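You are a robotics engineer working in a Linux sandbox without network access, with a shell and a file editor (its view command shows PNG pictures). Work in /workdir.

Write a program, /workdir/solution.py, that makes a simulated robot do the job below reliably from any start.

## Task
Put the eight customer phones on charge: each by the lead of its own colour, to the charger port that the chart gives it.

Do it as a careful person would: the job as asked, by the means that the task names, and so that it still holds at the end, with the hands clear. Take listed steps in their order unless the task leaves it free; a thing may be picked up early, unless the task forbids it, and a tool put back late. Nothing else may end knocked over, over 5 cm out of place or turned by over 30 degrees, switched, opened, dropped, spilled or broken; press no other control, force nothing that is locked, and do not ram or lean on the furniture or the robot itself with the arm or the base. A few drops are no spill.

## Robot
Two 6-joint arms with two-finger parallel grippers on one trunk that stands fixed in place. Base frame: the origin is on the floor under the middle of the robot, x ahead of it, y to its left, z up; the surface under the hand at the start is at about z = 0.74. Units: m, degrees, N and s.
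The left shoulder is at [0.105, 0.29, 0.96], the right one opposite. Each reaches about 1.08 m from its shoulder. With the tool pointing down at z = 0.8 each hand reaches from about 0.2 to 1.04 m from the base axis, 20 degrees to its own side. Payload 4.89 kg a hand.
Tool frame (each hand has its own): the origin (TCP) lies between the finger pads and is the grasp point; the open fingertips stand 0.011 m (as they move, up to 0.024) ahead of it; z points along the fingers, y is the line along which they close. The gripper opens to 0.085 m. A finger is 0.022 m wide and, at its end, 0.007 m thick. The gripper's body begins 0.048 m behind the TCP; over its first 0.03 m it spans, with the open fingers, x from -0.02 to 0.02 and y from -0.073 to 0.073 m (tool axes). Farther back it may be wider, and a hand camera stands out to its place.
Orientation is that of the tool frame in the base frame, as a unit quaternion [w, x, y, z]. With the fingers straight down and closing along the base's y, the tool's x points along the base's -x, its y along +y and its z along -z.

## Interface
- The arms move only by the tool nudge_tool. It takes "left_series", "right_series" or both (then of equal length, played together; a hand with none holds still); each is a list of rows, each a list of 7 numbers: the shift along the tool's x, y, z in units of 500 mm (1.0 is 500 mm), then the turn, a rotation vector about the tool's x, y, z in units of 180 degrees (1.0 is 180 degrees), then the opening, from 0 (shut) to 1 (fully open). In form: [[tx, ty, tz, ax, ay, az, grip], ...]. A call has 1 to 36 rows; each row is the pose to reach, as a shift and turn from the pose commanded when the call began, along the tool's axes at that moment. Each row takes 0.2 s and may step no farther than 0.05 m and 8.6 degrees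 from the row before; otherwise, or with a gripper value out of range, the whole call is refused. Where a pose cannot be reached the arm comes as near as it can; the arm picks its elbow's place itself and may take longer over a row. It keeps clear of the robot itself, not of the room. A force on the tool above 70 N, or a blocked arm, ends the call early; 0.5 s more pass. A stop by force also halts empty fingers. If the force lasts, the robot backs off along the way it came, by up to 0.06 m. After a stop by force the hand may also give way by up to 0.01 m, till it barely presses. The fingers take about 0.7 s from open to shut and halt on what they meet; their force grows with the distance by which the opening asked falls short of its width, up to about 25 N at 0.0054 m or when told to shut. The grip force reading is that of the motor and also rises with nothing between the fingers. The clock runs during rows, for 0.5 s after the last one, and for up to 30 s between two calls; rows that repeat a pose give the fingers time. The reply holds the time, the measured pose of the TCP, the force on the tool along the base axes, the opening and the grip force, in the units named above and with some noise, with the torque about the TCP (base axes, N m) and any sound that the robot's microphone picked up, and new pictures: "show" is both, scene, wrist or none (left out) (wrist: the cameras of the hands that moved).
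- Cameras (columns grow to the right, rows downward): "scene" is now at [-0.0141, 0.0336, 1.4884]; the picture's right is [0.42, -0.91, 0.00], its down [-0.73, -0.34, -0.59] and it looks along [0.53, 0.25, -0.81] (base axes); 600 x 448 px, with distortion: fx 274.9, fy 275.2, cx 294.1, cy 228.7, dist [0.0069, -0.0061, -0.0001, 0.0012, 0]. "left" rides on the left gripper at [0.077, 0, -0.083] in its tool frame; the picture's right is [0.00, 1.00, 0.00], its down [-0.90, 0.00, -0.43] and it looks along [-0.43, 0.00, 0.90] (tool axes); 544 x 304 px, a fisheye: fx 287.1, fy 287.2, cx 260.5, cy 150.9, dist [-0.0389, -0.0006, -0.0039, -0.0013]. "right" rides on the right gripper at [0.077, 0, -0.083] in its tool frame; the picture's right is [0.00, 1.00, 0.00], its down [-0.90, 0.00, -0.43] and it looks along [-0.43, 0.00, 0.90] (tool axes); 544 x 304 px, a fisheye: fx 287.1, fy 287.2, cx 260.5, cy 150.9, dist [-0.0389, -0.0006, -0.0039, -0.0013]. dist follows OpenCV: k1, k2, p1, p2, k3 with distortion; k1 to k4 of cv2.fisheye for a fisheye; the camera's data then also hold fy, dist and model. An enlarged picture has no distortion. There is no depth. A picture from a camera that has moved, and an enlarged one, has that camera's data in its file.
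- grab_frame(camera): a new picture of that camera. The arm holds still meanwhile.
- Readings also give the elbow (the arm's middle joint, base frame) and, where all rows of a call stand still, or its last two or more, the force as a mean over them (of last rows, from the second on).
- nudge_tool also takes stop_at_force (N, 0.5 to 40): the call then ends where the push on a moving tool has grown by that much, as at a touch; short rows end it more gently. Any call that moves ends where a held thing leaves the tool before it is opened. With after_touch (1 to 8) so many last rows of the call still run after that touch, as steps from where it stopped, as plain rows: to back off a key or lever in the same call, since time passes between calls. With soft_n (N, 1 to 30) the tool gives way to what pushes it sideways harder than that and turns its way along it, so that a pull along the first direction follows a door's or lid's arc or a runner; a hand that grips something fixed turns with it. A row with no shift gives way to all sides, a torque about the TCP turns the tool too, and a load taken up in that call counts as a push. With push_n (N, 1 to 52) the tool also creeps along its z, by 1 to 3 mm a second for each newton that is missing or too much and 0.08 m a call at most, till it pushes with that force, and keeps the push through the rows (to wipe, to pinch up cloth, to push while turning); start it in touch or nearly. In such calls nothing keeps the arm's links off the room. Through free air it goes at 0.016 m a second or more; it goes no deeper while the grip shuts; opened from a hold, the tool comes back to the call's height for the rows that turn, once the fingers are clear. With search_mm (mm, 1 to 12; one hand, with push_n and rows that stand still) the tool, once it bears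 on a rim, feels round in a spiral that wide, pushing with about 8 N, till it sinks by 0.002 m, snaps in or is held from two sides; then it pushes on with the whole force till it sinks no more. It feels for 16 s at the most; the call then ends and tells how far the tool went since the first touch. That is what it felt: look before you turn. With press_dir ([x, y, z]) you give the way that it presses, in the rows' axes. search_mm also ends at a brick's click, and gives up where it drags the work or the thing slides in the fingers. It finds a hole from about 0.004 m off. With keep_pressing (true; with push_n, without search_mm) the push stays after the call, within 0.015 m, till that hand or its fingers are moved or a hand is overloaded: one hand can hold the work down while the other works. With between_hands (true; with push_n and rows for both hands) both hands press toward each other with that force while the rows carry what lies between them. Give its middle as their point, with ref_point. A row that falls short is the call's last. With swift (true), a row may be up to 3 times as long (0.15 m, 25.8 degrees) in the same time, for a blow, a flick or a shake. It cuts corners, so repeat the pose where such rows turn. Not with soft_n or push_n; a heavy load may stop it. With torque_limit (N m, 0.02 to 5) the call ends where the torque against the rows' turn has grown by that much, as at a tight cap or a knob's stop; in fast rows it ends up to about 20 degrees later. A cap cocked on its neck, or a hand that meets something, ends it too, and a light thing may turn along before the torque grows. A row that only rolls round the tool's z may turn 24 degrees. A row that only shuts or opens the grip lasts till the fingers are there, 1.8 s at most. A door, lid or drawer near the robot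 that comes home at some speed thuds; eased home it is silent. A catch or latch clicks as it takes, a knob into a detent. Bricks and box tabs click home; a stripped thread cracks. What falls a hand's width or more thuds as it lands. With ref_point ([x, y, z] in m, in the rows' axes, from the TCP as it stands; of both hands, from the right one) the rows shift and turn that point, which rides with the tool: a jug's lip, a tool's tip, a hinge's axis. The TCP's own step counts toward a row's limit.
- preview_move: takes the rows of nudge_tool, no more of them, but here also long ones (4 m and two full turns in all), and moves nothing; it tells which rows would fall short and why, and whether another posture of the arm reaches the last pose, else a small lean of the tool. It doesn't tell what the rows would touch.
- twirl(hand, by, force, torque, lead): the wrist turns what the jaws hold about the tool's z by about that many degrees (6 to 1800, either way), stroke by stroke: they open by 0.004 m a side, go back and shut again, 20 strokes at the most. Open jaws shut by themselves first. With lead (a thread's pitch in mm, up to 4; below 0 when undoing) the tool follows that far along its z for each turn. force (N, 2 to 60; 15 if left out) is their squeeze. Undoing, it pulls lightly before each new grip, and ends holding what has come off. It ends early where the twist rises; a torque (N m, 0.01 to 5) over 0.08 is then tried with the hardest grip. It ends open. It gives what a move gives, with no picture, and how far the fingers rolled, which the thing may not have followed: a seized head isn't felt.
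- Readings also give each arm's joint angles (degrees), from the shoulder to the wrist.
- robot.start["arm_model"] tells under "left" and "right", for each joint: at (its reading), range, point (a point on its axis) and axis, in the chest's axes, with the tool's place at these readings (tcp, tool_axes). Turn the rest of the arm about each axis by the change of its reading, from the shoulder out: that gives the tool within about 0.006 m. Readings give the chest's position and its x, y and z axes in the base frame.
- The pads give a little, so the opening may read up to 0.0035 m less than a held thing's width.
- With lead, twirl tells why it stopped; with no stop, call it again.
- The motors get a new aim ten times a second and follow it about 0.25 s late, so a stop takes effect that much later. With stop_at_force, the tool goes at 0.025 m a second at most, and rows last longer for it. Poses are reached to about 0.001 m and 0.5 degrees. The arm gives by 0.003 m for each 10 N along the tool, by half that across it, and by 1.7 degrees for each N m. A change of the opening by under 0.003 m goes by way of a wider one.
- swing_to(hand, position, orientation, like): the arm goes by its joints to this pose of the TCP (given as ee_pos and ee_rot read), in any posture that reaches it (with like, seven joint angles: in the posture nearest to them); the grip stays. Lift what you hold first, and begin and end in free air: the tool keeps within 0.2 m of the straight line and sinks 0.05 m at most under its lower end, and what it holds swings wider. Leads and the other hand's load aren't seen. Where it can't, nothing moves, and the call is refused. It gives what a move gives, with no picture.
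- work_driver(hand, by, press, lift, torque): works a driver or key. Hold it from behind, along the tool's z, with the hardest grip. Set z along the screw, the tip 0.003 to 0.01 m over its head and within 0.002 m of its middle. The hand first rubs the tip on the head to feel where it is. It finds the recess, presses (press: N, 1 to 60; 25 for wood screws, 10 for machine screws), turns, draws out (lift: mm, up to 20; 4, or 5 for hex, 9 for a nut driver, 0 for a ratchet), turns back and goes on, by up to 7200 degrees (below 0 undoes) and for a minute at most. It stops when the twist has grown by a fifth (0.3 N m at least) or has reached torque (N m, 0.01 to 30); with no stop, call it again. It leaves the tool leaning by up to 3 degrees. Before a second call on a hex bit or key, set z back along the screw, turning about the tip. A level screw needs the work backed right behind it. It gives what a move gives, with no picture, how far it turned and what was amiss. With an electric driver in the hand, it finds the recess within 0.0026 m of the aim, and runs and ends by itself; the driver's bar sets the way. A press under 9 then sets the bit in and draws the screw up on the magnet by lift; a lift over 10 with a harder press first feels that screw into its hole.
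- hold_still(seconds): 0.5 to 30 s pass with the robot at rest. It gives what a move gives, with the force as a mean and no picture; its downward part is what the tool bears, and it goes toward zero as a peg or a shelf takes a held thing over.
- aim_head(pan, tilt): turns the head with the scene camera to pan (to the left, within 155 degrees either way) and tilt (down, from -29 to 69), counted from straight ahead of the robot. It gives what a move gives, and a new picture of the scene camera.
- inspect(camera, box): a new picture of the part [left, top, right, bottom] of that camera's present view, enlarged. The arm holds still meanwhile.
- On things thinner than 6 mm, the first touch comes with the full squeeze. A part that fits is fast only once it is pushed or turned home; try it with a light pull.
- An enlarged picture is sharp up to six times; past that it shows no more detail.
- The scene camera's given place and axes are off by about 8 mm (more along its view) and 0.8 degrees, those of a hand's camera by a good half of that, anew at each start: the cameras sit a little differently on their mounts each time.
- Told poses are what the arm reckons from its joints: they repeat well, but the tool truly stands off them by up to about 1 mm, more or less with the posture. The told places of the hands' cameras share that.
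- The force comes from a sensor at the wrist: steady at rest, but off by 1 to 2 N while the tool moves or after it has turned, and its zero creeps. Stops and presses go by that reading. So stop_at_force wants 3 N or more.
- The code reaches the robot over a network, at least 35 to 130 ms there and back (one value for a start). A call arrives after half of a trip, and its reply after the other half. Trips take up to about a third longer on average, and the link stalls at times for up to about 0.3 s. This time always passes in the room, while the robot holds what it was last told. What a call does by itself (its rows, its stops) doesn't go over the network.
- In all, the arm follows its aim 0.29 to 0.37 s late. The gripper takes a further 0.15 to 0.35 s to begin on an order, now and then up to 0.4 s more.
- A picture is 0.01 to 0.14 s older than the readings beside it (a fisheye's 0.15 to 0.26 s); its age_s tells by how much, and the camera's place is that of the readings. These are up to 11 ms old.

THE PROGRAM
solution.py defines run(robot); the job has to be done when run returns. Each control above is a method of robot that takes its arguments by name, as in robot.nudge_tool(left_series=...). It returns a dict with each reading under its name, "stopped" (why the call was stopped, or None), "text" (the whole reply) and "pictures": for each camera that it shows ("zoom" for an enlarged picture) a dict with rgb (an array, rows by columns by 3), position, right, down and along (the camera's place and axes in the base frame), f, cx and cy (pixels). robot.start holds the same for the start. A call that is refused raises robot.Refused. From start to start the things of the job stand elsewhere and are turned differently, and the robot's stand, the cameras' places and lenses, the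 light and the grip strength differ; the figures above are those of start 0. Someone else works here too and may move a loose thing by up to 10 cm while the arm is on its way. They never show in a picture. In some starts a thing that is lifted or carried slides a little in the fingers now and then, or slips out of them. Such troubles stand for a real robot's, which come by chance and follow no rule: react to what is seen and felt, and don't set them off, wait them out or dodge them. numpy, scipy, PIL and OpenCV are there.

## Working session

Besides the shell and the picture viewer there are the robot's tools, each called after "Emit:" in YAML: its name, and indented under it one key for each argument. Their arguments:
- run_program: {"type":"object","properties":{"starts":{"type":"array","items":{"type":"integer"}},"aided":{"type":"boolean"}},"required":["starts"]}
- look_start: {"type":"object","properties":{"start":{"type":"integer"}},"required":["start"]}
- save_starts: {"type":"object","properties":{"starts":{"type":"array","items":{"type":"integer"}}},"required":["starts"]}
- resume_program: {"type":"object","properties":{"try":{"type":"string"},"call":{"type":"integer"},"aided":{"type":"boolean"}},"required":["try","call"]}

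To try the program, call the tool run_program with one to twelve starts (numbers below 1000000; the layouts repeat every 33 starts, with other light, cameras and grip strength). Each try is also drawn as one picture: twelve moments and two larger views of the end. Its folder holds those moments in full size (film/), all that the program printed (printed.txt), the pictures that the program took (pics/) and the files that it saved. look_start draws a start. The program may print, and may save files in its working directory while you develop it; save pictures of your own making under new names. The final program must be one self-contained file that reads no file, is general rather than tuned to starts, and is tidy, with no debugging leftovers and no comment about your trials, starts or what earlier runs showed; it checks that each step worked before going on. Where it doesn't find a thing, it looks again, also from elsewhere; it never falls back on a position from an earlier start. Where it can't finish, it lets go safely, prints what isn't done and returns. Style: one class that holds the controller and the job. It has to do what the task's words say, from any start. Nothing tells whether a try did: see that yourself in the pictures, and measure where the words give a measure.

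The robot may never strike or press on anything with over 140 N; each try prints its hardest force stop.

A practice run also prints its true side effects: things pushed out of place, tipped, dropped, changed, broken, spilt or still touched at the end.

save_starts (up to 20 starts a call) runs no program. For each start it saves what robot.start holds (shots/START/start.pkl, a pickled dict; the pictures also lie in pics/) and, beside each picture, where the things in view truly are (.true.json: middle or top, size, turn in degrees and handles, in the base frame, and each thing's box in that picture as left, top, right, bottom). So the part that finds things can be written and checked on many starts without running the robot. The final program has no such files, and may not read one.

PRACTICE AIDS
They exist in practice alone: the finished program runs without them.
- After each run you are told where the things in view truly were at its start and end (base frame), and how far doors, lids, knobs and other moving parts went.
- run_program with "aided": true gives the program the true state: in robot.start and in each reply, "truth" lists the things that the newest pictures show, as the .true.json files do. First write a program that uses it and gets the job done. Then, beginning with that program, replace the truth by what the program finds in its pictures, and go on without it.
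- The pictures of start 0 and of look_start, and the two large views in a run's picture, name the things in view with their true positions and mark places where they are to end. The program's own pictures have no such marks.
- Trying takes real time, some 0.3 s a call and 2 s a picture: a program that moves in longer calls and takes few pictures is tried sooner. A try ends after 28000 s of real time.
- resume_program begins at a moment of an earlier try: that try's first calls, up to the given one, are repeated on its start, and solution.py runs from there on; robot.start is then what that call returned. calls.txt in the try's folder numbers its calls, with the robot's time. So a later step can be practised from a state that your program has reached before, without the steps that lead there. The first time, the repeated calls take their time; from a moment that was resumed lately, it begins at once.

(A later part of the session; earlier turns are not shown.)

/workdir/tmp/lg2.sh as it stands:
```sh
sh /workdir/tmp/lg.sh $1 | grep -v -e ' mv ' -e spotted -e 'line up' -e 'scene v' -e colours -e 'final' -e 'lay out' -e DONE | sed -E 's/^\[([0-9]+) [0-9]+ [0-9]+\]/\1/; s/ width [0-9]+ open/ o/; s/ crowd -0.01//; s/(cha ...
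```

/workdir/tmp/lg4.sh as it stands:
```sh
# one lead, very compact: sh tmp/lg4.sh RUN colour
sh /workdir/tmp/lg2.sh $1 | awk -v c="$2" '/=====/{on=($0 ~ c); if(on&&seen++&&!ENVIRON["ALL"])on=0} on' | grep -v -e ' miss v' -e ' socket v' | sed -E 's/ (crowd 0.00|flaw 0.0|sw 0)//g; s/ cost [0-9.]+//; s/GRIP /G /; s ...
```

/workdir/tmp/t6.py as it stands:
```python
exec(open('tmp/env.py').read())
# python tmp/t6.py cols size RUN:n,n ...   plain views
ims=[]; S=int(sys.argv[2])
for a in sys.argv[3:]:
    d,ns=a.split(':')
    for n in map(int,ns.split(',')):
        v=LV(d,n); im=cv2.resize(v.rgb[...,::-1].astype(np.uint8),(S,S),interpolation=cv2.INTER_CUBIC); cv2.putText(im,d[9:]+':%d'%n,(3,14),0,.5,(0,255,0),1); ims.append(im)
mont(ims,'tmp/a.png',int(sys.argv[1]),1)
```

```bash
cd /workdir; sed -n 279,758p src/e_main.py
```

```text
        rays = (sights[:, None] @ rots)[:, 0]
        seen = (abs(rays[:, 0] + 0.3) < field[0]) & (abs(rays[:, 1]) < field[1]) & (rays[:, 2] > 0)
        frames = pose(point - distance * sights - rots @ HAND_CAMERA[:3, 3], rots)[seen]
        room, tangle = self.room(hand, frames, FULL_OPENING, shy=True)
        cost = self.effort(hand, frames) + 80 * tangle + np.where(room < 0.008, np.inf, 0)
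        if then is not None:
            cost += 1.2 * self.effort(hand, frames, then)
        return cost.min(), frames[cost.argmin()]

    def sights(self, least, most, bearing=(-180, 180)):
        """Random lines of sight that slant from the vertical by so many degrees."""
        draw = self.random.uniform
        return turned(draw(*bearing, 200), -draw(least, most, 200)) @ -UP

    def survey(self, spot, slants=((0, 8), (0, 20), (0, 35))):
        """Pictures a part of the desk from above and remembers it."""
        options = []
        for hand, slant in product(self.calibrated, slants):
            cost, frame = self.viewpoint(hand, spot, self.sights(*slant), 0.4, (0.05, 0.2))
            options.append((cost + slant[1] / 8 + 8 * (hand != self.hand), hand, frame))
        cost, hand, frame = min(options, key=lambda option: option[0])
        if np.isinf(cost):
            return None
        self.use(hand)
        self.travel(frame, opening=FULL_OPENING)
        view = self.look_at_desk(spot, 0.17)
        view.spot = spot
        elsewhere = [old for old in self.surveys if np.linalg.norm(old.spot - spot) > 0.04]
        self.surveys = [view, *elsewhere]
        return view

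    def clutter(self, points, label, surveys=None):
        """For points on the desk: 1 where another lead was last seen, 0 where it was bare."""
        clutter, unseen = np.full(points.shape[:-1], 0.15), np.ones(points.shape[:-1], bool)
        loose = [end.label for end in self.ends if not end.seated and end.label != label]
        for view in surveys or self.surveys:
            pixels = project(view, points * [1, 1, 0])
            shown = unseen & (sample((~view.hidden).astype(np.float32), pixels) > 0.5)
            taken = cv2.morphologyEx(np.isin(view.labels, loose).astype(np.float32),
                                     cv2.MORPH_OPEN, np.ones((2, 2)))
            clutter[shown] = sample(cv2.dilate(taken, np.ones((19, 19))), pixels)[shown]
            unseen &= ~shown
        clutter[box_distance(points, FURNITURE + WALLS) < 0.005] = 2.0
        return clutter + np.maximum(DESK[0] + 0.05 - points[..., 0], 0) / 0.01

    def find_station(self):
        """Places the station roughly with the head's camera, turning the head if need be."""
        for head in (None, (20, 48), (0, 45), (35, 50)):
            if head:
                self.aim_head(*head)
            station, likeness = spot_station(view_of(self.lenses["scene"]))
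            if likeness > 0.72:
                self.station = dict.fromkeys(self.station, station)
                return
        raise RuntimeError("the charging station is not in sight")

    def aim_head(self, pan, tilt):
        self.reading = self.call("aim_head", pan=float(pan), tilt=float(tilt))
        self.lenses["scene"] = self.reading["pictures"]["scene"]

    def fingertips(self):
        """For each finger: a picture, its tip in the tool's frame and the pixel that shows it."""
        found = []
        for side in (-1, 1):
            tip = np.array([0, side * self.width() / 2, finger_reach(self.width())])
            view = self.look(out_of(self.tool(), tip), 0.02)
            view.frame = HAND_CAMERA @ self.mount[self.hand]
            found.append((view, tip, spot_fingertip(view, tip)))
        return found

    def calibrate(self):
        """Fixes the station and the hand's camera, by the charger's lamps and the fingers.

        Where these two do not agree, more views of the lamps alone have to do.
        """
        hand, sightings, fingers = self.hand, [], []
        side = 1 if hand == "left" else -1
        wide = [(0, 0.36, 0.17, (0, 15), (-180, 180)), (0, 0.42, 0.2, (10, 30), (-60, 60))]
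        close = [(0.06, 0.16, 0.05, (48, 58), (-15, 15)), (0.05, 0.19, 0.06, (35, 45), (50, 75)),
                 (0.06, 0.21, 0.06, (0, 15), (-180, 180)), (0.02, 0.19, 0.06, (30, 45), (-70, -30))]
        for k, (along, distance, radius, slant, bearing) in enumerate(2 * wide + 2 * close):
            if (k < 4) == bool(sightings):
                continue
            point = LAMPS.mean(0) + [0, side * along, 0]
            cost, frame = self.viewpoint(hand, point, self.sights(*slant, bearing), distance,
                                         (0.06, 0.2))
            if np.isinf(cost):
                continue
            self.travel(frame, opening=FULL_OPENING)
            view, station = self.look(point, radius), self.station[hand]
            view.frame = station @ view.frame
            pixels = find_lamps(view, station[2, 3] + LAMPS[0, 2])
            if not sightings:
                station = match_lamp_row(view, pixels, station)
            if station is None or len(match_lamps(view, pixels, station)[0]) < 2:
                continue
            sightings.append((view, *match_lamps(view, pixels, station)))
            count = len(sightings)
            fingers += self.fingertips() if 3 <= count <= 6 else []
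            self.station[hand], self.mount[hand], miss = adjust(
                sightings, fingers if 5 <= count <= 6 else [], station)
            if count >= 5 and miss < 0.03 * count:
                self.calibrated.append(hand)
                for camera in self.station.keys() - self.calibrated:
                    self.station[camera] = self.station[hand]
                return
        raise RuntimeError("the charger's lamps were not made out")

    def read_colours(self, points, radius):
        """The colours of the chart's icons or of the phones, seen from the head."""
        for turn in (0, 12, -12):
            ray = out_of(self.station["scene"], points.mean(0)) - self.lenses["scene"]["position"]
            if turn or unit(ray) @ self.lenses["scene"]["along"] < 0.9:
                self.aim_head(np.degrees(np.arctan2(ray[1], ray[0])) + turn,
                              np.degrees(np.arcsin(-unit(ray)[2])))
            view = self.look(points.mean(0), radius, "scene")
            names, mismatch = name_colours(view, points, 0.025)
            if mismatch < 0.45:
                return names
        raise RuntimeError("the colours of the chart or the phones were not made out")

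    def read_job(self):
        """Lists both ends of each lead with their sockets, from the left phone to the right."""
        self.ends, chart = [], self.read_colours(ICONS, 0.2)
        for slot, colour in zip(SLOTS, self.read_colours(SLOTS + [-0.028, 0, 0.12], 0.17)):
            kind, label = COLOURS[colour], list(COLOURS).index(colour) + 1
            pair = [Record(colour=colour, label=label, name=name, socket=socket, seated=None,
                           shape=Record(**vars(PLUGS[plug]), pale=colour == "white"), near=None,
                           laid=None, bearings=[],
                           seats=pose(socket, turned(np.array(yaws), 90)))
                    for name, plug, socket, yaws in (
                        ("charger", "usb", PORTS[chart.index(colour)], (0, 180)),
                        ("phone", kind.plug, slot + kind.height * UP,
                         (90, 270) if kind.plug == "flat" else range(0, 360, 15)))]
            pair[0].other, pair[1].other = pair[1], pair[0]
            self.ends += pair

    def sightings_of(self, end, views, least=0.72):
        """The two likeliest poses of this plug or, if it is loose, of the lead's other one."""
        found = []
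        for view in views:
            spotted = {e.name: [] if e.seated else spot_plugs(view, e.label, e.shape, self.random)
                       for e in (end, end.other)}
            for which in (end, end.other):
                for likeness, plug in spotted[which.name]:
                    doubtful = any(rival > likeness + (0.08 if which.name == "phone" else -0.08)
                                   and apart(plug, other)[0] < 0.012
                                   for rival, other in spotted[which.other.name])
                    if likeness > least:
                        merit = likeness - 0.3 * doubtful - 0.15 * (which is not end)
                        found.append((merit, which, plug))
        return [sighting[1:] for sighting in sorted(found, key=lambda sighting: -sighting[0])[:2]]

    def search(self, end):
        """Yields new pictures of where the lead may lie, with its trace if that is central."""
        near, old = end.near, [view.spot for view in self.surveys]
        trace = max((trace_lead(view, end.label) for view in self.surveys), key=len, default=[])
        if near is None and len(trace):
            near = trace.mean(0)
        likely = end.socket * [1, 2, 0] if near is None else near * [1, 1, 0]
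        spots = sorted(SEARCH_SPOTS, key=lambda spot: np.linalg.norm(spot - likely) + 0.3 * any(
            near is None and np.allclose(spot, seen) for seen in old))
        for spot in spots if near is None else [likely, *spots]:
            if end.other.seated and np.linalg.norm((spot - end.other.socket)[:2]) > 0.3:
                continue
            for _ in range(2):
                view = self.survey(spot)
                if view is None:
                    break
                trace = [] if end.other.seated else trace_lead(view, end.label)
                middle = np.mean(trace, 0) * [1, 1, 0] if len(trace) else spot
                central, spot = np.linalg.norm(middle - spot) < 0.05, middle
                yield view, trace if central else []
                if central:
                    break

    def look_past_glare(self, end, view):
        """A slanting picture of a lead, if any: from above a plug may shine like the wood."""
        trace = trace_lead(view, end.label)
        slanting = self.survey(trace.mean(0) if len(trace) else view.spot, [(28, 38)])
        return [slanting] if slanting else []

    # ------------------------------------------------------------ taking plugs up

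    def approach(self, end, held):
        """For each way round: the tool's pose over the socket and with the plug home."""
        home = end.seats @ np.linalg.inv(held)[..., None, :, :]
        back, height = (0.012, 0.19 - end.socket[2]) if end.name == "phone" else (0.025, 0.03)
        return shifted(home, back * unit(home[..., :3, 2] * [-1, -1, 0]) + height * UP), home

    def seat_costs(self, hand, end, held, width):
        """What it costs to plug in with such a hold, for each way round."""
        before, home = self.approach(end, held)
        stages = np.array([before, home, backed_off(home)])
        room, tangle = self.room(hand, stages, width + 0.006, sag=0.014)
        lean = unit(home[..., :3, 2] * [1, 1, 0])
        awkward = 4 * (1 - lean[..., 0]) if end.name == "charger" else 2 * (1 - lean[..., 1])
        lack = np.maximum(-room.min(0) / MM, 0)
        return np.where(lack > 5, np.inf, 8 * lack + awkward + 20 * tangle.mean(0))

    def choose_grip(self, end, plug, views=(), swivels=(0, 15, 30, 40, 50, 60)):
        """The best grip on a lying plug; direct if it can be plugged in with that grip."""
        best = None
        for swivel in sorted({*swivels, *(-swivel for swivel in swivels)}, key=abs):
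            if best and best.cost < 8 + abs(swivel) / 10:
                break
            grips = grips_of(end.shape, plug, swivel)
            tools, holds = np.array([(grip.tool, squeezed(end.shape, grip.held))
                                     for grip in grips]).swapaxes(0, 1)
            width, stages = max(grip.width for grip in grips), np.array([tools, hovering(tools)])
            for hand in self.calibrated:
                room, tangle = self.room(hand, stages, width + 0.014, shy=True)
                plugging = np.full(len(grips), np.inf)
                if not swivel and (end.name == "charger" or end.other.seated):
                    plugging = self.seat_costs(hand, end, holds, width).min(1)
                costs = (np.minimum(plugging, 7) + 0.5 * self.effort(hand, tools)
                         + 30 * tangle.max(0) + 2.5 * (hand != self.hand) + tightness(room.min(0))
                         + sum(4 * nearness(tools, failed) for failed in self.failed))
                for grip, cost, direct in zip(grips, costs, plugging < 7):
                    cost += (grip.flaw + abs(grip.slope - (40 if direct else 85)) / 25
                             + 1.5 * (direct and grip.side < 0))
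                    if cost < (best.cost if best else np.inf):
                        crowd, gap = finger_gap(views, grip)
                        cost += 40 * crowd
                        if not best or cost < best.cost:
                            best = Record(**vars(grip), cost=cost, crowd=crowd, end=end, hand=hand,
                                          opening=grip.width + 2 * gap, direct=direct)
        return best

    def line_up(self, end, plug):
        """Measures a plug from close by and ends hovering at it. Gives the grip, or None."""
        views, grip = [], self.choose_grip(end, plug)
        for _ in range(4):
            if grip is None:
                return None
            if grip.hand != self.hand:
                views = []
            self.use(grip.hand)
            self.attempt = grip.tool
            hover, middle = hovering(grip.tool), out_of(plug, [-end.shape.length / 2, 0, 0])
            if not views:
                across = np.cross(middle - (hover @ HAND_CAMERA)[:3, 3], plug[:3, 0])
                sights = self.sights(5, 42)
                sights = sights[np.argsort(-abs(sights @ across))]
                for count, distance in ((60, 0.2), (100, 0.28)):
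                    cost, frame = self.viewpoint(self.hand, middle, sights[:count], distance,
                                                 (0.17, 0.55), hover)
                    if np.isfinite(cost):
                        self.travel(frame, opening=grip.width + 0.024)
                        views.append(self.look_at_desk(middle, 0.04))
                        break
            self.travel(hover, opening=grip.width + 0.014)
            views.append(self.look_at_desk(middle, grip.width / 2 + 0.026))
            plug, share = measure_plug(views[-3:], end.label, end.shape, plug, self.random)
            if share < 0.55 or share < 0.8 and not end.other.seated and share < measure_plug(
                    views[-3:], end.label, end.other.shape, plug, self.random)[1]:
                return None
            grip = self.choose_grip(end, plug, views[-3:])
            if grip and grip.hand == self.hand:
                distance, angle = apart(hovering(grip.tool), hover)
                if distance < 0.02 and angle < 20:
                    return grip if grip.crowd < 0.12 else None
        return None

    def line_up_on_any(self, sightings):
        return next(filter(None, (self.line_up(*sighting) for sighting in sightings)), None)

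    def line_up_on_cable(self, end, view, trace):
        """Hovers at a free stretch of the cable, which may be double. Gives the grip, or None."""
        cable = Record(name="cable", colour=end.colour, label=end.label, shape=CABLE, other=end)
        options = []
        for rank, stretch in enumerate(straight_stretches(trace, self.random)):
            grip = len(options) < 10 and self.choose_grip(cable, stretch, [view])
            if grip and grip.crowd < 0.2:
                options.append((grip.cost - 200 * grip.opening + rank / 10, grip))
        if not options:
            return None
        grip = min(options, key=lambda option: option[0])[1]
        grip.width += CABLE.width
        self.use(grip.hand)
        self.attempt = grip.tool
        self.travel(hovering(grip.tool), opening=grip.opening)
        return grip

    def rider_on(self, end, view, before):
        """A loose lead that has come along with this one, and so may be hooked on it."""
        own = trace_lead(view, end.label)
        for other in self.ends[::2]:
            trace = trace_lead(view, other.label)
            if len(own) and len(trace) and not (other.seated or other.other.seated):
                gap = cKDTree(own).query(trace)[0].min()
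                new = np.mean(self.clutter(trace, end.label, before) == 0) > 0.6
                if gap < 4 * MM if other.label in self.riders else gap < 0.06 and new:
                    self.riders.add(other.label)
                    other.near, other.laid = trace.mean(0), None
                    return other
        return None

    def find_grip(self, end):
        """Hovers at the plug, or else at the lead's other plug or its cable. None if it can't.

        A lead that is hooked on this one has to be taken away first.
        """
        earlier = self.sightings_of(end, self.surveys) if end.near is None else []
        if end.laid is not None:
            earlier, end.laid = [(end, end.laid)], None
        if grip := self.line_up_on_any(earlier):
            return grip
        tried, views, before, tied = [], [], self.surveys, end.other.seated
        for view, trace in self.search(end):
            if tied and (rider := self.rider_on(end, view, before)):
                return self.find_grip(rider)
            views.append(view)
            sightings = self.sightings_of(end, [view])
            if (sightings or len(trace) or tied) and all(e is not end for e, _ in sightings):
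                sightings = self.sightings_of(end, [view, *self.look_past_glare(end, view)])
            for which, plug in sightings:
                if all(which is not other or apart(plug, old)[0] > 0.01 for other, old in tried):
                    tried.append((which, plug))
                    if grip := self.line_up(which, plug):
                        return grip
            if len(trace) and (grip := self.line_up_on_cable(end, view, trace)):
                return grip
        return self.line_up_on_any(self.sightings_of(end, views, least=0.45))

    def holding(self):
        shape = self.held.end.shape
        return (max(shape.thick - 2.5 * MM, 0.8 * MM) < self.width()
                < max(shape.width, self.held.width) + 1.8 * MM)

    def close_on(self, grip):
        self.held = grip
        self.set_fingers(0.0)
        if not self.holding():
            raise RuntimeError("the fingers did not close on it")

    def pick(self, grip):
        """Goes down from hovering and takes hold; for a cable, right down to the desk."""
        self.glide(shifted(grip.tool, 0.016 * UP), opening=grip.opening)
        before = self.force()
        self.glide(grip.tool, grip.tool, step=0.007)
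        if (self.force()[2] - before[2] > (6 if grip.direct else 11) or self.arm_touches()
                or apart(self.tool(), grip.tool)[0] > 4 * MM):
            raise RuntimeError("the fingers did not get down beside it")
        if grip.end.name == "cable":
            self.glide(shifted(grip.tool, -5 * MM * UP), step=MM, stop_at_force=3)
        self.close_on(grip)
        grip.held = squeezed(grip.end.shape, grip.held, self.width())
        if grip.direct:
            grip.direct = self.seat_costs(self.hand, grip.end, grip.held, grip.width).min() < 20

    def over_socket(self):
        """The tool's pose, moved up or down till the held plug's tip just clears the socket."""
        end, tool = self.held.end, self.tool()
        height = end.socket[2] + end.shape.tip[-1, 0] + 1.5 * MM
        return shifted(tool, (height - (tool @ self.held.held)[2, 3]) * UP)

    def lean(self, start, way):
        """Moves the held plug a little to the side, and tells whether something stopped it."""
        return self.glide(start, shifted(start, 0.009 * way), step=0.0016, stop_at_force=4.5)

    def draw_out(self):
        """Lifts the held plug out of its socket. A phone is leant, so its slot holds it back."""
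        over = self.over_socket()
        if self.held.end.name == "phone":
            for start, way in ((self.tool(), LEFT), (over, -LEFT)):
                self.lean(start, way)
                leant = shifted(self.tool(), 1.5 * MM * way)
                self.glide(leant, shifted(leant, 0.013 * UP), step=0.003)
        self.glide(shifted(over, 0.012 * UP), step=0.004)

    def unplug(self, end):
        """Draws a seated plug out with the grip that put it in, tipped if the arm needs room."""
        grip, tips = end.seated, np.arange(-18, 19, 3)
        self.use(grip.hand)
        tools = shifted(grip.tool @ pose([0, 0, FINGER_TIP], turned(pitch=tips))
                        @ pose([0, 0, -FINGER_TIP]), abs(tips)[:, None] / 8 * MM * UP)
        room = self.room(self.hand, np.array([tools, backed_off(tools)]), grip.width + 0.006)[0]
        tool = tools[(np.minimum(room, 0).min(0) / MM - abs(tips) / 10).argmax()]
        grip.tool, grip.held = tool, np.linalg.inv(tool) @ grip.tool @ grip.held
        self.travel(backed_off(grip.tool), opening=grip.width + 0.006)
        self.glide(grip.tool, grip.tool, step=0.01)
        self.close_on(grip)
        self.draw_out()
        if not self.pops:
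            self.glide(grip.tool, step=0.003, stop_at_force=10)
            raise RuntimeError(f"its plug did not come out of the {end.name}")
        self.pops, end.seated, grip.direct = 0, None, False
        self.glide(shifted(grip.tool, [-0.08, 0, 0.05] if end.name == "charger" else 0.06 * UP))

    # ------------------------------------------------------------ carrying and laying out

    def carry(self, stops, goal):
        """Brings the held plug by these places to the goal, lifting a loose lead clear first."""
        if self.tool()[2, 3] < 0.05:
            self.glide(hovering(self.tool()), step=0.02)
        here, loose = self.tool()[:3, 3], not self.held.end.other.seated
        ways = [stops, [here + 0.04 * UP, *stops], [stop + 0.02 * UP for stop in stops]]
        if loose:
            over_rack = here[0] > 0.05 and here[2] > 0.15
            ways, extra = [], 0.16 * (over_rack or self.held.end.label in self.riders)
            for height, wide in product((0.42 + extra, 0.35 + extra, 0.27), (0.24, 0.19)):
                way = [(min(here[0], 0.24), here[1])]
                if here[0] > -0.04:
                    side = np.copysign(wide, here[1])
                    way += [(min(here[0], 0.2), side), (-0.1, side)]
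                way = [np.append(place, height) for place in (*way, stops[0][:2])]
                ways.append([here - 0.05 * self.tool()[:3, 2], *way, *stops])
        ways.append([*ways[0], goal[:3, 3] + 0.04 * UP])
        self.travel(goal, ways, step=0.035, ranked=loose)
        if not self.holding():
            raise RuntimeError("it slipped out of the fingers")

    def overpass(self, end):
        """Places by which a lead's loose end rises to its socket, with the cable kept in front."""
        across = end.socket[1] - 0.012
        stops = [np.array([-0.11, (across + end.other.socket[1]) / 2, 0.2]),
                 np.array([-0.01, across, 0.25])]
        return stops if end.name == "phone" else stops[:1]

    def lying_places(self, count=2500):
        """Random ways to put the held plug down, the best first: costs, plug and tool poses.

        A plug that its cable rolls the awkward way lies flatter if the cable curves to the right.
        A dangling end has to touch down well away from the desk's edge. The hand rolls only so
        far that the plug still slides off the lower finger.
        """
        grip, end, draw = self.held, self.held.end, self.random.uniform
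        shape, tied = end.shape, end.other.seated
        flat = grip.skew if shape.width == shape.thick else 180 * round(grip.skew / 180)
        places, yaw = draw((-0.25, -0.34, 0), (-0.08, 0.28, 0), (count, 3)), draw(0, 360, count)
        costs = np.zeros(count)
        if tied:
            bearing, curl = draw(125, 240, count), draw(-25, 15) - 55 * (20 < grip.skew - flat < 68)
            reach = 0.215 - abs(curl) / 2500
            places = end.other.socket * [1, 1, 0] + reach * turned(bearing)[:, :, 0]
            yaw = bearing + curl
            costs += 3 * (abs(bearing[:, None] - end.bearings) < 12).sum(1)
        rolled = grip.skew - flat + (skew_of(grip.held) - grip.skew + 90) % 180 - 90
        bank = rolled - np.clip(rolled * self.random.choice([0, 0.33, 0.67, 1, 1], count), -38, 38)
        dip = max(42 - np.degrees(np.arccos(grip.held[2, 0])), 0)
        heights = breadth(shape, bank + 90)[:, None] / 2
        plugs = pose(places + heights * UP, turned(yaw, 0, flat + bank))
        tools = pose(plugs[:, :3, 3], turned(yaw, dip, flat + bank)) @ np.linalg.inv(grip.held)
        lowest = carried(tools, finger_corners(grip.width + 0.01))[..., 2].min(1)
        tools = shifted(tools, np.maximum(1.2 * MM - lowest, 0)[:, None] * UP)
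        if end.name == "cable":
            plugs = pose(places, turned(yaw + 90))
        if not tied:
            outward = -0.16 - carried(plugs, np.array([[-0.28, 0, 0]]))[:, 0, 0]
            costs += (50 if end.name == "charger" else 200) * np.maximum(outward, 0)
        strip = grid(np.linspace(-0.08 if tied else -0.33, 0.02, 16), (-0.02, 0, 0.02), [0])
        cover = self.clutter(carried(plugs, strip), end.label).mean(1)
        stages = np.array([tools, hovering(tools)])
        room = self.room(self.hand, stages, grip.width + 0.014, shy=True)[0].min(0)
        costs += 20 * cover + self.effort(self.hand, tools) + abs(bank) / 12
        return [(costs[k], plugs[k], tools[k]) for k in np.argsort(costs) if room[k] > 0]

    def outcomes(self, plug):
        """Where the plug that is wanted next may come to rest, if the held one is put down so.

        A lead that is plugged in at its other end keeps its new bearing, but springs back in shape.
        """
        grip, end = self.held, self.held.end
        if not end.other.seated:
            return [plug if end.name == "charger" else plug @ pose([-0.32, 0, 0], turned(180))]
        foot, old = end.other.socket * [1, 1, 0], grip.tool @ grip.held
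        bearing = bearing_of(plug[:3, 3] - foot)
        relaxed = pose([0.185, 0, 5 * MM], turned([-25, 15], 0, grip.skew))
        return [*(pose(foot, turned(bearing)) @ relaxed),
                pose(foot, turned(bearing - bearing_of(old[:3, 3] - foot))) @ shifted(old, -foot)]

    def lay_out(self):
        """Puts the held lead down before the charger, where it can be gripped better."""
        grip, end, tied = self.held, self.held.end, self.held.end.other.seated
        wanted = end if tied or end.name == "charger" else end.other
        if tied and not grip.direct:
            end.bearings.append(bearing_of((grip.tool @ grip.held)[:3, 3] - end.other.socket))
        options = []
        for cost, plug, tool in self.lying_places()[::15 if tied else 3][:40]:
```

```bash
cd /workdir; ALL=1 sh tmp/lg4.sh 033_start429 orange | cut -c1-3500; python tmp/t6.py 4 400 033_start429:103,104,107,111,114,117,120,123
```

```text
337 ===== orange ; sv [ .01 -.26] 97 ; sv [ .01 -.26] 98 ; G cable left d0 s85 x1 k0 ; sv [-.04 -.26] 99 ; sv [-.15 -.28] 100
360 m102 (-235 -157 5.6 | 83 -2 -2) .91 ; G d0 s85 x1 flaw .3 k-2
367 RELEASE (-173 -163 4.7 | 93 0 -2) ; sv [-.16 -.38] 103 ; sv [-.22 -.27] 104
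377 m106 (-171 -164 4.0 | 74 15 -1) .93 ; G d0 s85 x1 k-1
384 RELEASE (-127 -41 7.2 | 86 -0 -1) ; sv [-.14 -.25] 107
392 m109 (-127 -44 4.6 | 81 19 101) .93
394 m110 (-127 -44 4.4 | 81 19 101) .92 ; G d0 s85 x1 k101
400 RELEASE (-133 171 8.4 | 88 0 100) ; sv [-.14 -.04] 111
408 m113 (-134 171 4.6 | 70 19 12) .96 ; G d0 s85 x1 k12
415 RELEASE (-92 247 8.2 | 76 0 12) ; sv [-.14 .04] 114
423 m116 (-91 249 5.0 | 61 19 14) .91 ; G d0 s72 x1 k14
430 RELEASE (-91 261 7.9 | 82 0 14) ; sv [-.12 .05] 117
438 m119 (-92 260 4.5 | 63 19 -169) .96 ; G d0 s65 x1 k-169
445 RELEASE (-128 243 8.1 | 84 0 -169) ; sv [-.15 .03] 120
453 m122 (-127 237 4.7 | 83 19 16) .97 ; G d0 s72 x1 k16
460 RELEASE (-116 270 8.2 | 82 -0 17) ; sv [-.15 .06] 123 ; sv [-.17 .08] 124
470 m126 (-117 265 4.6 | 83 19 14) .97 ; G d0 s65 x1 k14
477 RELEASE (-112 277 8.4 | 81 -0 14) ; sv [-.14 .07] 127
485 m129 (-112 275 4.7 | 79 19 -69) .96 ; G d0 s65 x1 k-69
492 RELEASE (-111 253 8.1 | 86 0 -69) ; sv [-.13 .04] 130 ; sv [-.13 .2] 131
502 m133 (-110 251 4.6 | 101 5 57) .98 ; G d0 s85 x1 k57
509 RELEASE (-132 215 6.8 | 90 0 57) ; sv [-.13 .] 134
517 m136 (-131 218 4.5 | 81 18 60) .98 ; G d0 s79 x1 k60
524 RELEASE (-110 244 8.5 | 86 0 60) ; sv [-.12 .03] 137
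532 m139 (-110 237 4.7 | 98 14 44) .96 ; G d0 s79 x1 k44
539 RELEASE (-164 270 7.4 | 97 0 44) ; sv [-.14 .06] 140
547 m142 (-163 271 3.8 | 102 14 -41) .95 ; G d0 s79 x1 crowd .01 k-41
554 RELEASE (-168 267 7.7 | 96 0 -41)
556 FAILED orange
```

View /workdir/tmp/a.png

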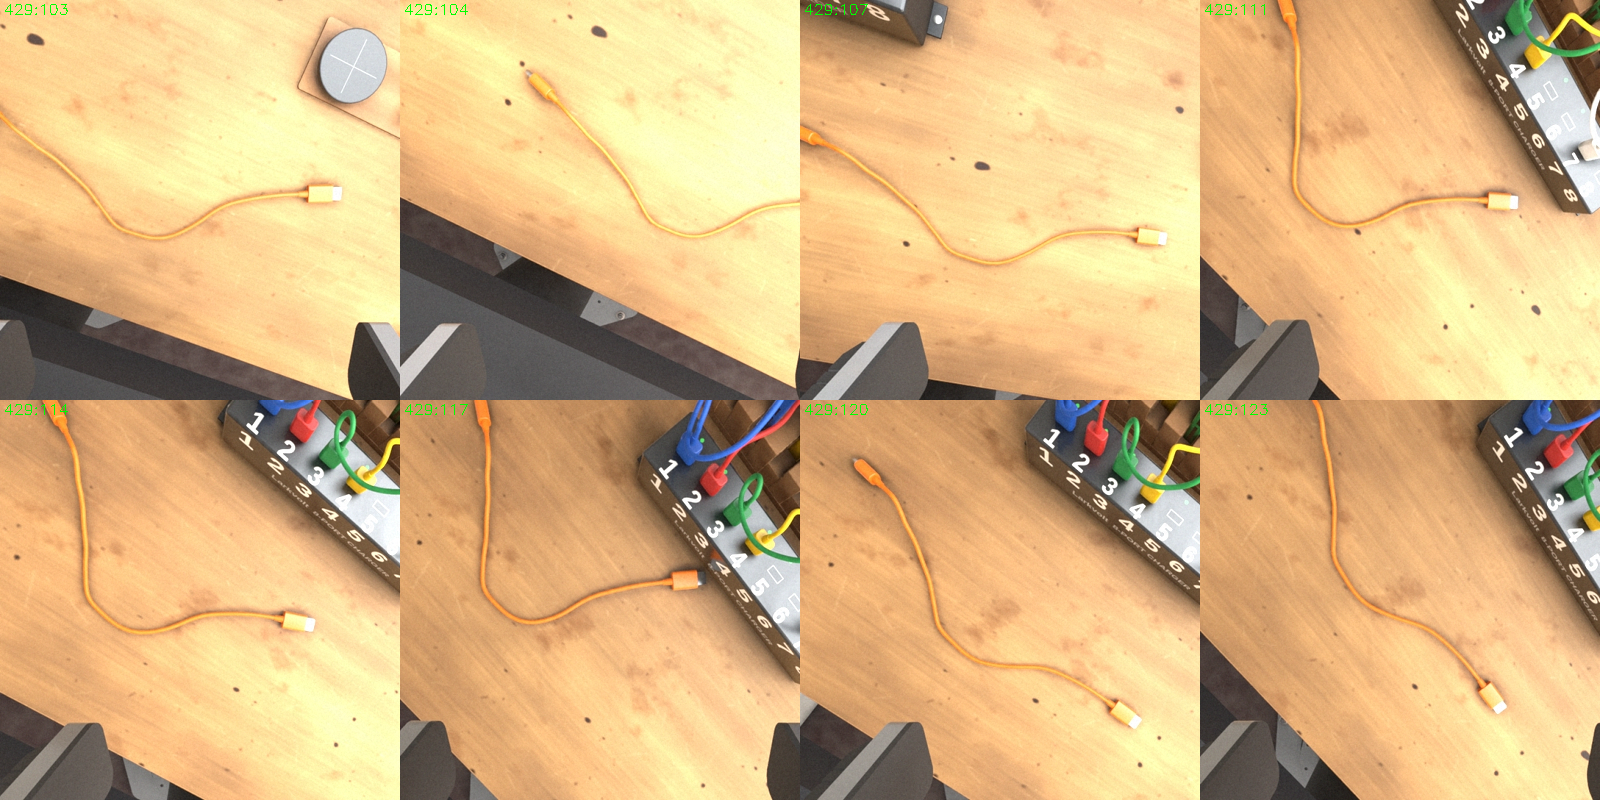

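```bash
cd /workdir; grep -E "spotted v(103|104|107|111|114|117|120|123|124|127|130|131|134|137|140) " runs/033_start429/log.txt | cut -c1-260; cat src/b_vis.py | sed -n '/^def colour_table/,$p'; sed -n '/^def spot_plugs/,/^def measure_plug/p' src/c_plug.py; cat tmp/env.py
```

```text
[371 728 1459]  spotted v103 w17 0.59(-141.0 -461.3 5.0 | 130 0 90)
[371 728 1459]  spotted v103 w10 0.63(-142.6 -462.0 5.0 | 133 0 0)
[373 730 1462]  spotted v104 w17 0.94(-172.5 -162.6 5.0 | 73 0 90) 0.61(-180.2 -196.9 5.0 | -96 0 90) 0.55(-181.6 -399.9 5.0 | -38 0 90)
[373 730 1462]  spotted v104 w10 0.88(-172.3 -163.6 5.0 | 70 0 0) 0.52(-182.8 -399.5 5.0 | -40 0 0) 0.57(-178.9 -196.0 5.0 | -92 0 0)
[388 759 1510]  spotted v107 w17 0.73(-127.6 -46.6 5.0 | 79 0 90)
[388 759 1510]  spotted v107 w10 0.85(-128.3 -49.9 5.0 | 80 0 0)
[404 791 1559]  spotted v111 w17 0.89(-135.8 168.8 5.0 | 67 0 90)
[404 791 1559]  spotted v111 w10 0.94(-135.4 170.1 5.0 | 68 0 0) 0.50(-99.0 -61.9 5.0 | 164 0 0)
[419 820 1608]  spotted v114 w17 0.90(-94.3 247.2 5.0 | 60 0 90)
[419 820 1608]  spotted v114 w10 0.92(-93.8 248.2 5.0 | 60 0 0)
[434 851 1662]  spotted v117 w17 0.97(-91.5 262.1 5.0 | 60 0 90) 0.77(-37.5 23.4 5.0 | -27 0 90) 0.58(-69.9 36.1 5.0 | 166 0 90)
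[434 851 1663]  spotted v117 w10 0.97(-91.5 261.5 5.0 | 59 0 0) 0.71(-37.5 22.8 5.0 | -30 0 0) 0.55(-72.8 38.1 5.0 | 165 0 0)
[449 881 1718]  spotted v120 w17 0.95(-127.1 240.4 5.0 | 83 0 90) 0.55(-165.8 -74.7 5.0 | 73 0 90)
[449 881 1718]  spotted v120 w10 0.94(-127.3 239.2 5.0 | 83 0 0) 0.57(-165.5 -75.3 5.0 | 71 0 0) 0.57(-127.7 203.9 5.0 | -84 0 -0)
[464 912 1775]  spotted v123 w17 0.62(-152.4 -49.3 5.0 | 70 0 90)
[464 912 1775]  spotted v123 w10 0.61(-152.0 -49.1 5.0 | 68 0 0)
[466 915 1780]  spotted v123 w17 0.62(-152.5 -49.3 5.0 | 70 0 90)
[466 915 1780]  spotted v123 w10 0.61(-152.0 -49.3 5.0 | 68 0 0)
[466 915 1780]  spotted v124 w17 0.77(-116.7 261.8 5.0 | 75 0 90) 0.55(-157.9 -47.8 5.0 | 111 0 90)
[466 915 1780]  spotted v124 w10 0.82(-117.4 260.5 5.0 | 78 0 0) 0.63(-157.0 -49.0 5.0 | 109 0 0)
[481 945 1833]  spotted v127 w17 0.95(-111.4 278.3 5.0 | 78 -0 90) 0.58(-114.9 240.8 5.0 | -90 0 90) 0.48(-123.5 -22.7 5.0 | -69 0 90)
[481 945 1834]  spotted v127 w10 0.96(-111.4 277.3 5.0 | 77 0 0) 0.53(-115.0 244.9 5.0 | -89 0 0)
[496 977 1893]  spotted v130 w17 0.66(-107.2 235.2 5.0 | 96 -0 90) 0.44(-124.6 -0.6 5.0 | 76 0 90)
[496 977 1893]  spotted v130 w10 0.72(-109.4 238.0 5.0 | 105 0 0) 0.45(-124.1 -1.6 5.0 | 75 0 0)
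[498 980 1897]  spotted v130 w17 0.66(-106.5 234.9 5.0 | 94 0 90) 0.44(-124.4 -0.8 5.0 | 75 0 90)
[498 980 1897]  spotted v130 w10 0.72(-109.1 238.2 5.0 | 104 0 0) 0.45(-124.3 -1.2 5.0 | 75 0 0)
[498 980 1897]  spotted v131 w17 0.97(-111.3 251.1 5.0 | 102 0 90) 0.55(-169.8 69.4 5.0 | 124 0 90) 0.56(-211.2 105.6 5.0 | 130 -0 90)
[498 980 1898]  spotted v131 w10 0.97(-111.1 249.7 5.0 | 103 0 0) 0.50(-177.2 73.7 5.0 | 131 0 0) 0.48(-146.8 46.2 5.0 | -37 0 0)
[513 1013 1947]  spotted v134 w17 0.88(-132.7 216.2 5.0 | 79 0 90) 0.53(-141.6 22.2 5.0 | 155 0 90)
[513 1013 1947]  spotted v134 w10 0.86(-132.1 218.5 5.0 | 79 0 0) 0.53(-138.4 18.5 5.0 | 158 0 0) 0.52(-134.2 184.9 5.0 | -83 0 -0)
[528 1044 1997]  spotted v137 w17 0.96(-110.5 238.1 5.0 | 99 0 90) 0.55(-101.3 200.5 5.0 | -67 0 90) 0.57(-138.4 -66.2 5.0 | 117 0 90)
[528 1044 1997]  spotted v137 w10 0.93(-110.3 237.1 5.0 | 98 0 -0) 0.55(-139.0 -67.0 5.0 | 119 0 0)
[543 1074 2045]  spotted v140 w17 0.79(-160.2 264.9 5.0 | 99 0 90)
[543 1074 2046]  spotted v140 w10 0.84(-161.7 265.5 5.0 | 101 0 -0)
def spot_plugs(view, label, shape, random):
    """The likeliest poses of such a plug on the desk, each with its likeness."""
    middle = on_level(view, np.array(view.labels.shape[::-1]) / 2, 0.0)
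    mask, per_mm = colour_mask(view, label, middle, label == ORANGE), pixels_per_mm(view, middle)
    depth = cv2.distanceTransform((mask > 0.5).astype(np.uint8), cv2.DIST_L2, 5) / per_mm
    ridge = depth > cv2.dilate(depth, np.ones((5, 5))) - 0.7
    pixels = np.argwhere(ridge & (depth > np.clip(0.8 * depth.max(), 2, 3)))[:, ::-1]
    if not len(pixels):
        return []
    places = on_level(view, random.permutation(pixels)[:300], 5 * MM)
    rots = turned(np.arange(0, 360, 15)[:, None], 0, np.array([0, 90])).reshape(-1, 3, 3)
    frames = (pose(places[:, None], rots) @ pose([shape.length / 2, 0, 0])).reshape(-1, 4, 4)
    score, found = plug_likeness([view], [mask], shape, frames), []
    while len(found) < 3 and score.max() > 0.4:
        plug, likeness = search_plug([view], [mask], shape, frames[score.argmax()],
                                     np.array([2 * MM, MM, MM, 0.1, 0.07, 0.07]), random)
        yaw, _, roll = Rotation.from_matrix(plug[:3, :3]).as_euler("ZYX", degrees=True)
        middle = on_level(view, project(view, out_of(plug, [-shape.length / 2, 0, 0])), 5 * MM)
        found.append((likeness, pose(middle, turned(yaw, 0, 90 * round(roll / 90)))
                      @ pose([shape.length / 2, 0, 0])))
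        for spot in (places[score.argmax() // len(rots)], middle):
            score[np.repeat(np.linalg.norm(places - spot, axis=1), len(rots)) < 0.016] = 0
    return found


def trace_lead(view, label):
    """The places on the desk that the largest patch of this colour covers; none if it is small."""
    mask = cv2.morphologyEx(np.uint8(view.labels == label), cv2.MORPH_OPEN, np.ones((2, 2)))
    patches = cv2.connectedComponents(cv2.dilate(mask, np.ones((15, 15))))[1] * mask
    largest = 1 + np.bincount(patches.ravel(), minlength=2)[1:].argmax()
    places = on_level(view, np.argwhere(patches == largest)[:, ::-1], CABLE.round)
    if len(places) and len(places) > 200 * pixels_per_mm(view, places[0]) ** 2:
        return places
    return places[:0]


def straight_stretches(places, random):
    """Poses, as of plugs, of straight bits of cable; first single strands that are near a plug."""
    tree, found = cKDTree(places), []
    plug = places[tree.query_ball_point(places, 6 * MM, return_length=True).argmax()]
    for place in random.permutation(places)[:60]:
        near = places[tree.query_ball_point(place, 0.014)]
        _, spread, axes = np.linalg.svd((near - near.mean(0)) / np.sqrt(len(near)), False)
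        if spread[0] > 7 * MM and spread[1] < 3 * MM and np.linalg.norm(place - plug) > 0.04:
            frame = pose(near.mean(0), turned(bearing_of(axes[0]))) @ pose([CABLE.length / 2, 0, 0])
            found.append(((spread[1] > 2.1 * MM) + np.linalg.norm(place - plug), frame))
    return [frame for _, frame in sorted(found, key=lambda stretch: stretch[0])]


def edge_offsets(view, pixels, normals, reach):
    """For each outline point, how far out the nearest strong edge lies and how strong it is."""
    steps = np.arange(-reach - 2, reach + 2.1, 0.5)
    along = normals[:, ::-1] * [1, -1]
    lines = pixels[:, None] + steps[:, None] * normals[:, None]
    profile = sum(sample(view.rgb, lines + s * along[:, None]) for s in (-1.5, 0, 1.5)) / 3
    slope = ndimage.gaussian_filter1d(profile, 1.8, axis=1, order=1)
    grey = slope.mean(-1, keepdims=True)
    strength = np.linalg.norm(grey + 2 * (slope - grey), axis=-1)
    peaks = (strength[:, 1:-1] >= strength[:, :-2]) & (strength[:, 1:-1] > strength[:, 2:])
    pick = 1 + (peaks * np.sqrt(strength[:, 1:-1]) * np.exp(-(steps[1:-1] / reach) ** 2)).argmax(1)
    before, at, after = (strength[np.arange(len(pick)), pick + k] for k in (-1, 0, 1))
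    fine = np.clip((after - before) / np.maximum(2 * at - before - after, 1e-6) / 2, -1, 1)
    return steps[pick] + 0.5 * fine, at * peaks.any(1)


def fit_plug(views, shape, guess, spread, reaches=(1.5, 0.9, 0.5, 0.35)):
    """Draws the plug's outline onto the edges. Gives the pose and the share that lies on one."""
    def placed(six):
        return about_middle(guess, shape, six[:6] * spread)

    def misses(unknowns):
        frame, slack = placed(unknowns), 0.12 * unknowns[6:].reshape(-1, 2)
        return np.concatenate([
            (((project(view, out_of(frame, points)) - edge) / per_mm + shift) * normals).sum(1)
            for view, shift, (points, edge, normals, per_mm) in zip(views, slack, seen)])

    eye = np.eye(6 + 2 * len(views))
    unknowns = 0 * eye[0]
    for reach in reaches:
        seen, weights, frame = [], [], placed(unknowns)
        for view in views:
            points, normals = plug_outline(view, shape, frame)
            pixels = project(view, out_of(frame, points))
            per_mm = pixels_per_mm(view, frame[:3, 3])
            offset, strength = edge_offsets(view, pixels, normals, max(reach * per_mm, 2.0))
            seen.append((points, pixels + offset[:, None] * normals, normals, per_mm))
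            inside = in_picture(view, pixels, reach * per_mm + 3)
            weights.append(np.minimum(strength / 4, 1) * inside)
        weights = np.concatenate(weights)
        for _ in range(4):
            miss = misses(unknowns)
            slopes = np.stack([misses(unknowns + 0.01 * e) - miss for e in eye], 1) / 0.01
            trust = slopes.T * weights / (1 + (miss / (0.2 * reach)) ** 2) / 0.15 ** 2
            unknowns = unknowns - np.linalg.solve(trust @ slopes + eye, trust @ miss + unknowns)
    return placed(unknowns), np.mean(np.exp(-(misses(unknowns) / 0.2) ** 2) * (weights > 0.3))


def measure_plug(views, label, shape, guess, random):
import glob,sys,pickle,zlib,time
exec(compile(''.join(open(f).read() for f in sorted(glob.glob('/workdir/src/[a-y]_*.py'))),'/workdir/tmp/all.py','exec'))
exec(open('/workdir/tmp/dv.py').read())
np.set_printoptions(suppress=True,linewidth=200)
def LV(d,n):
    v=Record(**pickle.loads(zlib.decompress(open(glob.glob(f'/workdir/runs/{d}/v{n:03d}.pkz')[0],'rb').read()))); v.rgb=v.rgb.astype(np.float32); v.pads=getattr(v,'pads',None); return v
def E(F): return '(%.1f %.1f %.1f | %.0f %.0f %.0f)' % (*F[:3, 3] * 1000, *(Rotation.from_matrix(F[:3, :3] @ turned(0, 0.001)).as_euler('ZYX', degrees=True)))
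def BGR(v,t=''):
    im=v.rgb[...,::-1].astype(np.uint8).copy(); cv2.putText(im,str(t),(5,22),0,.8,(0,255,0),2); return im

def D(A, B): G = np.linalg.inv(A) @ B; return '(%.1f %.1f %.1f | %.1f %.1f %.1f)' % (*G[:3, 3] * 1000, *np.degrees(Rotation.from_matrix(G[:3, :3]).as_rotvec()))
def JOBFOR(n):
    exec(open('/workdir/tmp/fake.py').read(),globals())
    f=Fake(n); j=PhoneCharger(f); j.station=dict.fromkeys(j.station,f.S)
    for h in HANDS: f.T[h]=pose(PARKED[h],FINGERS_DOWN)
    j.reading=f.reply(); j.read_job(); return f,j
def WHY(j,hand,F,opening):
    q=j.joints(hand,F)
    if not ((q>JOINT_LOW)&(q<JOINT_HIGH)).all(): return 'J'+''.join(str(i+1) for i in range(6) if not JOINT_LOW[i]<q[i]<JOINT_HIGH[i])
    b=tool_balls(opening); t=out_of(F,b[:,:3]); a,r=arm_balls(hand,q); a=into(j.station[hand],a)[:18]
    P=np.vstack([t,a]); R=np.r_[b[:12,3],b[12:,3]+2*MM,r[:18]+.01]; names=['pad']*12+['fing']*10+['body']*6+['cam']*2+['conn']*2+['wrist']*8+['fore']*7+['elbow']*3
    boxes=dict(desk=[DESK],wall=WALLS[:1],back=WALLS[1:],charger=[CHARGER],rack=[RACK],chart=CHART,feet=FURNITURE[-4:-2],other=FURNITURE[-2:],phones=j.phones()); out=[]
    for k,bx in boxes.items():
        d=box_distance(P,bx)-R
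        if k=='desk': d[:12]=1
        if d.min()<0: out.append('%s/%s%.0f'%(names[d.argmin()],k,d.min()*1000))
    return ','.join(out) or 'ok%.0f'%(j.room(hand,F[None],opening)[0][0]*1000)
import re
def JOBRUN(d,upto=None):
    f,j=JOBFOR(0); L=open(f'/workdir/runs/{d}/log.txt').read()
    a=[float(x) for x in re.search(r'calibrated left \(([^)]*)\)',L).group(1).replace('|','').split()]
    S=pose(np.array(a[:3])/1000,turned(a[5])); j.station=dict.fromkeys(j.station,S)
    for e in j.ends:
        if (e.colour,e.name)==upto: break
        e.seated=upto and Record()
    return j,e
def HELD(d,n):
    M=pickle.load(open(f'/workdir/runs/{d}/marks.pkl','rb')); m=[m for m in M if n in m[0]][-1]; v=LV(d,n); return np.linalg.inv(v.tool)@m[2],v.width
```

```bash
cd /workdir; grep -n "^def " src/b_vis.py src/c_plug.py | awk -F: '{printf "%s:%s %s; ", substr($1,5,1), $2, $3}' | sed 's/def //g; s/([^)]*)//g'; echo; sed -n '1,/^def plug_outline/p' src/c_plug.py | head -150; sed -n '/^def measure_plug/,$p' src/c_plug.py | head -24
```

```text
b:3 project; b:8 on_level; b:15 pixels_per_mm; b:19 sample; b:28 in_picture; b:33 tint; b:39 spot_station; b:65 lens_pixel; b:75 view_of; b:81 name_colours; b:95 hidden_pixels; b:109 beyond_desk; b:115 find_lamps; b:135 match_lamp_row; b:147 match_lamps; b:154 spot_fingertip; b:168 adjust; c:3 colour_table; c:28 label_colours; c:47 bridged; c:53 colour_mask; c:65 ring; c:73 plug_parts; c:87 about_middle; c:92 plug_outline; c:120 plug_likeness; c:150 search_plug; c:163 spot_plugs; c:188 trace_lead; c:199 straight_stretches; c:212 edge_offsets; c:228 fit_plug); c:260 measure_plug; c:274 spot_socket; c:289 standing_share; 
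# ---------------------------------------------------------------- leads and plugs in pictures

def colour_table():
    """Sample tints, taken against the wood, with their labels: 0 for the background."""
    def light(rgb):
        return (np.array(rgb, float) / 255) ** 2.2

    wood, rows = light(WOOD), []
    for shade in (0.08, 0.15, 0.3, 0.5, 0.7, 1.0, 1.4):
        grain = [(160, 112, 76), (138, 100, 76)] if shade <= 1 else []
        rows += [(0, shade * (light(rgb) + sheen)) for sheen in (0, 0.06)
                 for rgb in (WOOD, (160, 124, 78), *grain)]
    rows += [(0, light(np.array(cast) * grey)) for grey in (8, 20, 35, 55, 80, 105)
             for cast in ((1, 1, 1), (0.92, 1, 1.15), (1.15, 1, 0.88))]
    for label, (name, colour) in enumerate(COLOURS.items(), 1):
        fringe, *shares = (0.08, 0.3, 0.6, 1) if name == "white" else (0.25, 0.7, 1)
        rows += [(0, shade * (fringe * light(colour.rgb) + (1 - fringe) * wood))
                 for shade in (0.6, 1)]
        rows += [(label, shade * (share * light(colour.rgb) + (1 - share) * wood + sheen))
                 for shade, share, sheen in product((0.35, 0.5, 0.7, 1, 1.4), shares, (0, 0.05))]
        rows += [(label, light(rgb)) for rgb in GLOSS_AND_SHADE.get(name, ())]
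    tints = tint(255 * np.array([value for _, value in rows]) ** (1 / 2.2)) - tint(WOOD)
    cells = grid(*[np.arange(-TINT_CELLS, TINT_CELLS) + 0.5] * 3) * TINT_STEP
    nearest = cKDTree(tints * [1, 1, 0.5]).query(cells * [1, 1, 0.5])[1]
    return np.array([label for label, _ in rows], np.uint8)[nearest].reshape((2 * TINT_CELLS,) * 3)


def label_colours(view, table):
    """For each pixel the number of its lead colour, from 1, or 0."""
    overexposed = np.float32(view.rgb > 250)
    tints = tint(cv2.GaussianBlur(view.rgb + 15 * overexposed, (0, 0), 0.8))
    wood, desk = tint(WOOD), ~view.hidden | (view.hidden.mean() > 0.95)
    for reach in (0.3, 0.2, 0.15):
        like = desk & (np.linalg.norm(tints[..., :2] - wood[:2], axis=-1) < reach)
        like &= tints[..., 2] > np.percentile(tints[desk, 2], 75) - 0.7
        if like.mean() < 0.02:
            return np.zeros(like.shape, np.uint8)
        wood = np.median(tints[like], 0)
    small = cv2.resize(np.dstack([(tints - wood) * like[..., None], like]).astype(np.float32),
                       (32, 32), interpolation=cv2.INTER_AREA)
    small = cv2.GaussianBlur(small, (0, 0), 2.5)
    tints -= wood + cv2.resize(small[..., :3] / (small[..., 3:] + 0.01), like.shape[::-1])
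    cells = np.clip(np.floor(tints / TINT_STEP) + TINT_CELLS, 0, 2 * TINT_CELLS - 1).astype(int)
    return cv2.medianBlur(table[cells[..., 0], cells[..., 1], cells[..., 2]], 3)


def bridged(mask, radius):
    """The mask with all gaps filled that a disc of this radius does not fit into."""
    grown = cv2.distanceTransform(np.uint8(~mask), cv2.DIST_L2, 5) <= radius
    return cv2.distanceTransform(np.uint8(grown), cv2.DIST_L2, 5) > radius


def colour_mask(view, label, point, glare):
    """1 where the picture shows that colour, with soft edges at the scale of the point.

    In glare, orange looks like wood: it is then known by the rims round the overexposed patch.
    """
    per_mm, own = pixels_per_mm(view, point), view.labels == label
    mask = bridged(own, round(1.2 * per_mm) + 0.3) & (view.labels > 0)
    if glare:
        mask |= bridged(own, 9 * per_mm) & (view.rgb[..., 0] > 248)
    return cv2.GaussianBlur(np.float32(np.where(view.hidden, 0.4, mask)), (0, 0), 0.6 * per_mm)


def ring(x, width, thick, corner):
    """Points round a rounded rectangle that stands across the plug at x."""
    angle = np.radians(np.arange(0, 360, 90)[:, None] + np.linspace(0.01, 89.99, 7)).ravel()
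    cos, sin = np.cos(angle), np.sin(angle)
    return np.stack([np.full_like(cos, x), np.sign(cos) * (width / 2 - corner) + corner * cos,
                     np.sign(sin) * (thick / 2 - corner) + corner * sin], -1)


def plug_parts(shape):
    """The corner points of the body, the sleeve, the first bit of cable and the metal tip."""
    def rod(*stations):
        return np.vstack([ring(x, 2 * r, 2 * r, r) for x, r in stations])

    bevel, end = 0.5 * MM, -shape.length - SLEEVE.length
    body = np.vstack([ring(x, shape.width - 2 * cut, shape.thick - 2 * cut, shape.round - cut)
                      for x, cut in ((0, bevel), (-bevel, 0),
                                     (bevel - shape.length, 0), (-shape.length, bevel))])
    return (body, rod((-shape.length, SLEEVE.wide), (end, SLEEVE.narrow)),
            rod((end + MM, CABLE.width), (end - 8 * MM, CABLE.width)),
            np.vstack([ring(*section) for section in shape.tip]))


def about_middle(frames, shape, six):
    """Plug poses shifted along their own axes and turned about the middle of the body."""
    return frames @ pose([-shape.length / 2, 0, 0]) @ twist(six) @ pose([shape.length / 2, 0, 0])


def plug_outline(view, shape, frame):
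def measure_plug(views, label, shape, guess, random):
    """The pose of a plug that lies near the guess, and the share of its outline that is seen."""
    spread, fits = np.array([5 * MM, 5 * MM, 5 * MM, 0.5, 0.2, 0.25]), [(guess, 0.0)]
    starts = (guess, 1), (guess, 2.5), (about_middle(guess, shape, [0, 0, 0, 0, 0, np.pi]), 1.5)
    for glare in {False, label == ORANGE}:
        masks = [colour_mask(view, label, guess[:3, 3], glare) for view in views]
        rough, likeness = max((search_plug(views, masks, shape, start, spread * wider, random)
                               for start, wider in starts), key=lambda found: found[1])
        if likeness > 0.5:
            fits += [fit_plug(views, shape, rough @ pose(rot=turned(roll=roll)), spread)
                     for roll in (0, -25, 25, -50, 50, 90)]
    return max(fits, key=lambda found: found[1])


def spot_socket(view, place, shape):
    """A phone's socket near this place: an even patch in an even case. None if it is hidden."""
    _, length, width, corner = shape.tip[0]
    hole, case = (np.vstack([ring(0, length + more, width + more, max(corner + more / 2, 0))
                             for more in sizes])[:, [1, 2, 0]]
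                  for sizes in ((-2 * MM, -0.5 * MM), (3.2 * MM, 4 * MM)))
    places = place + grid(np.arange(-10, 10.1, 0.25), np.arange(-5, 5.1, 0.25), [0]) * MM
    tints = tint(cv2.GaussianBlur(view.rgb, (0, 0), 0.25 * pixels_per_mm(view, place)))
    inner, outer = (sample(tints, project(view, places[:, None] + part)) for part in (hole, case))
    uneven = sum(np.linalg.norm(part - part.mean(1, keepdims=True), axis=-1).mean(1)
```

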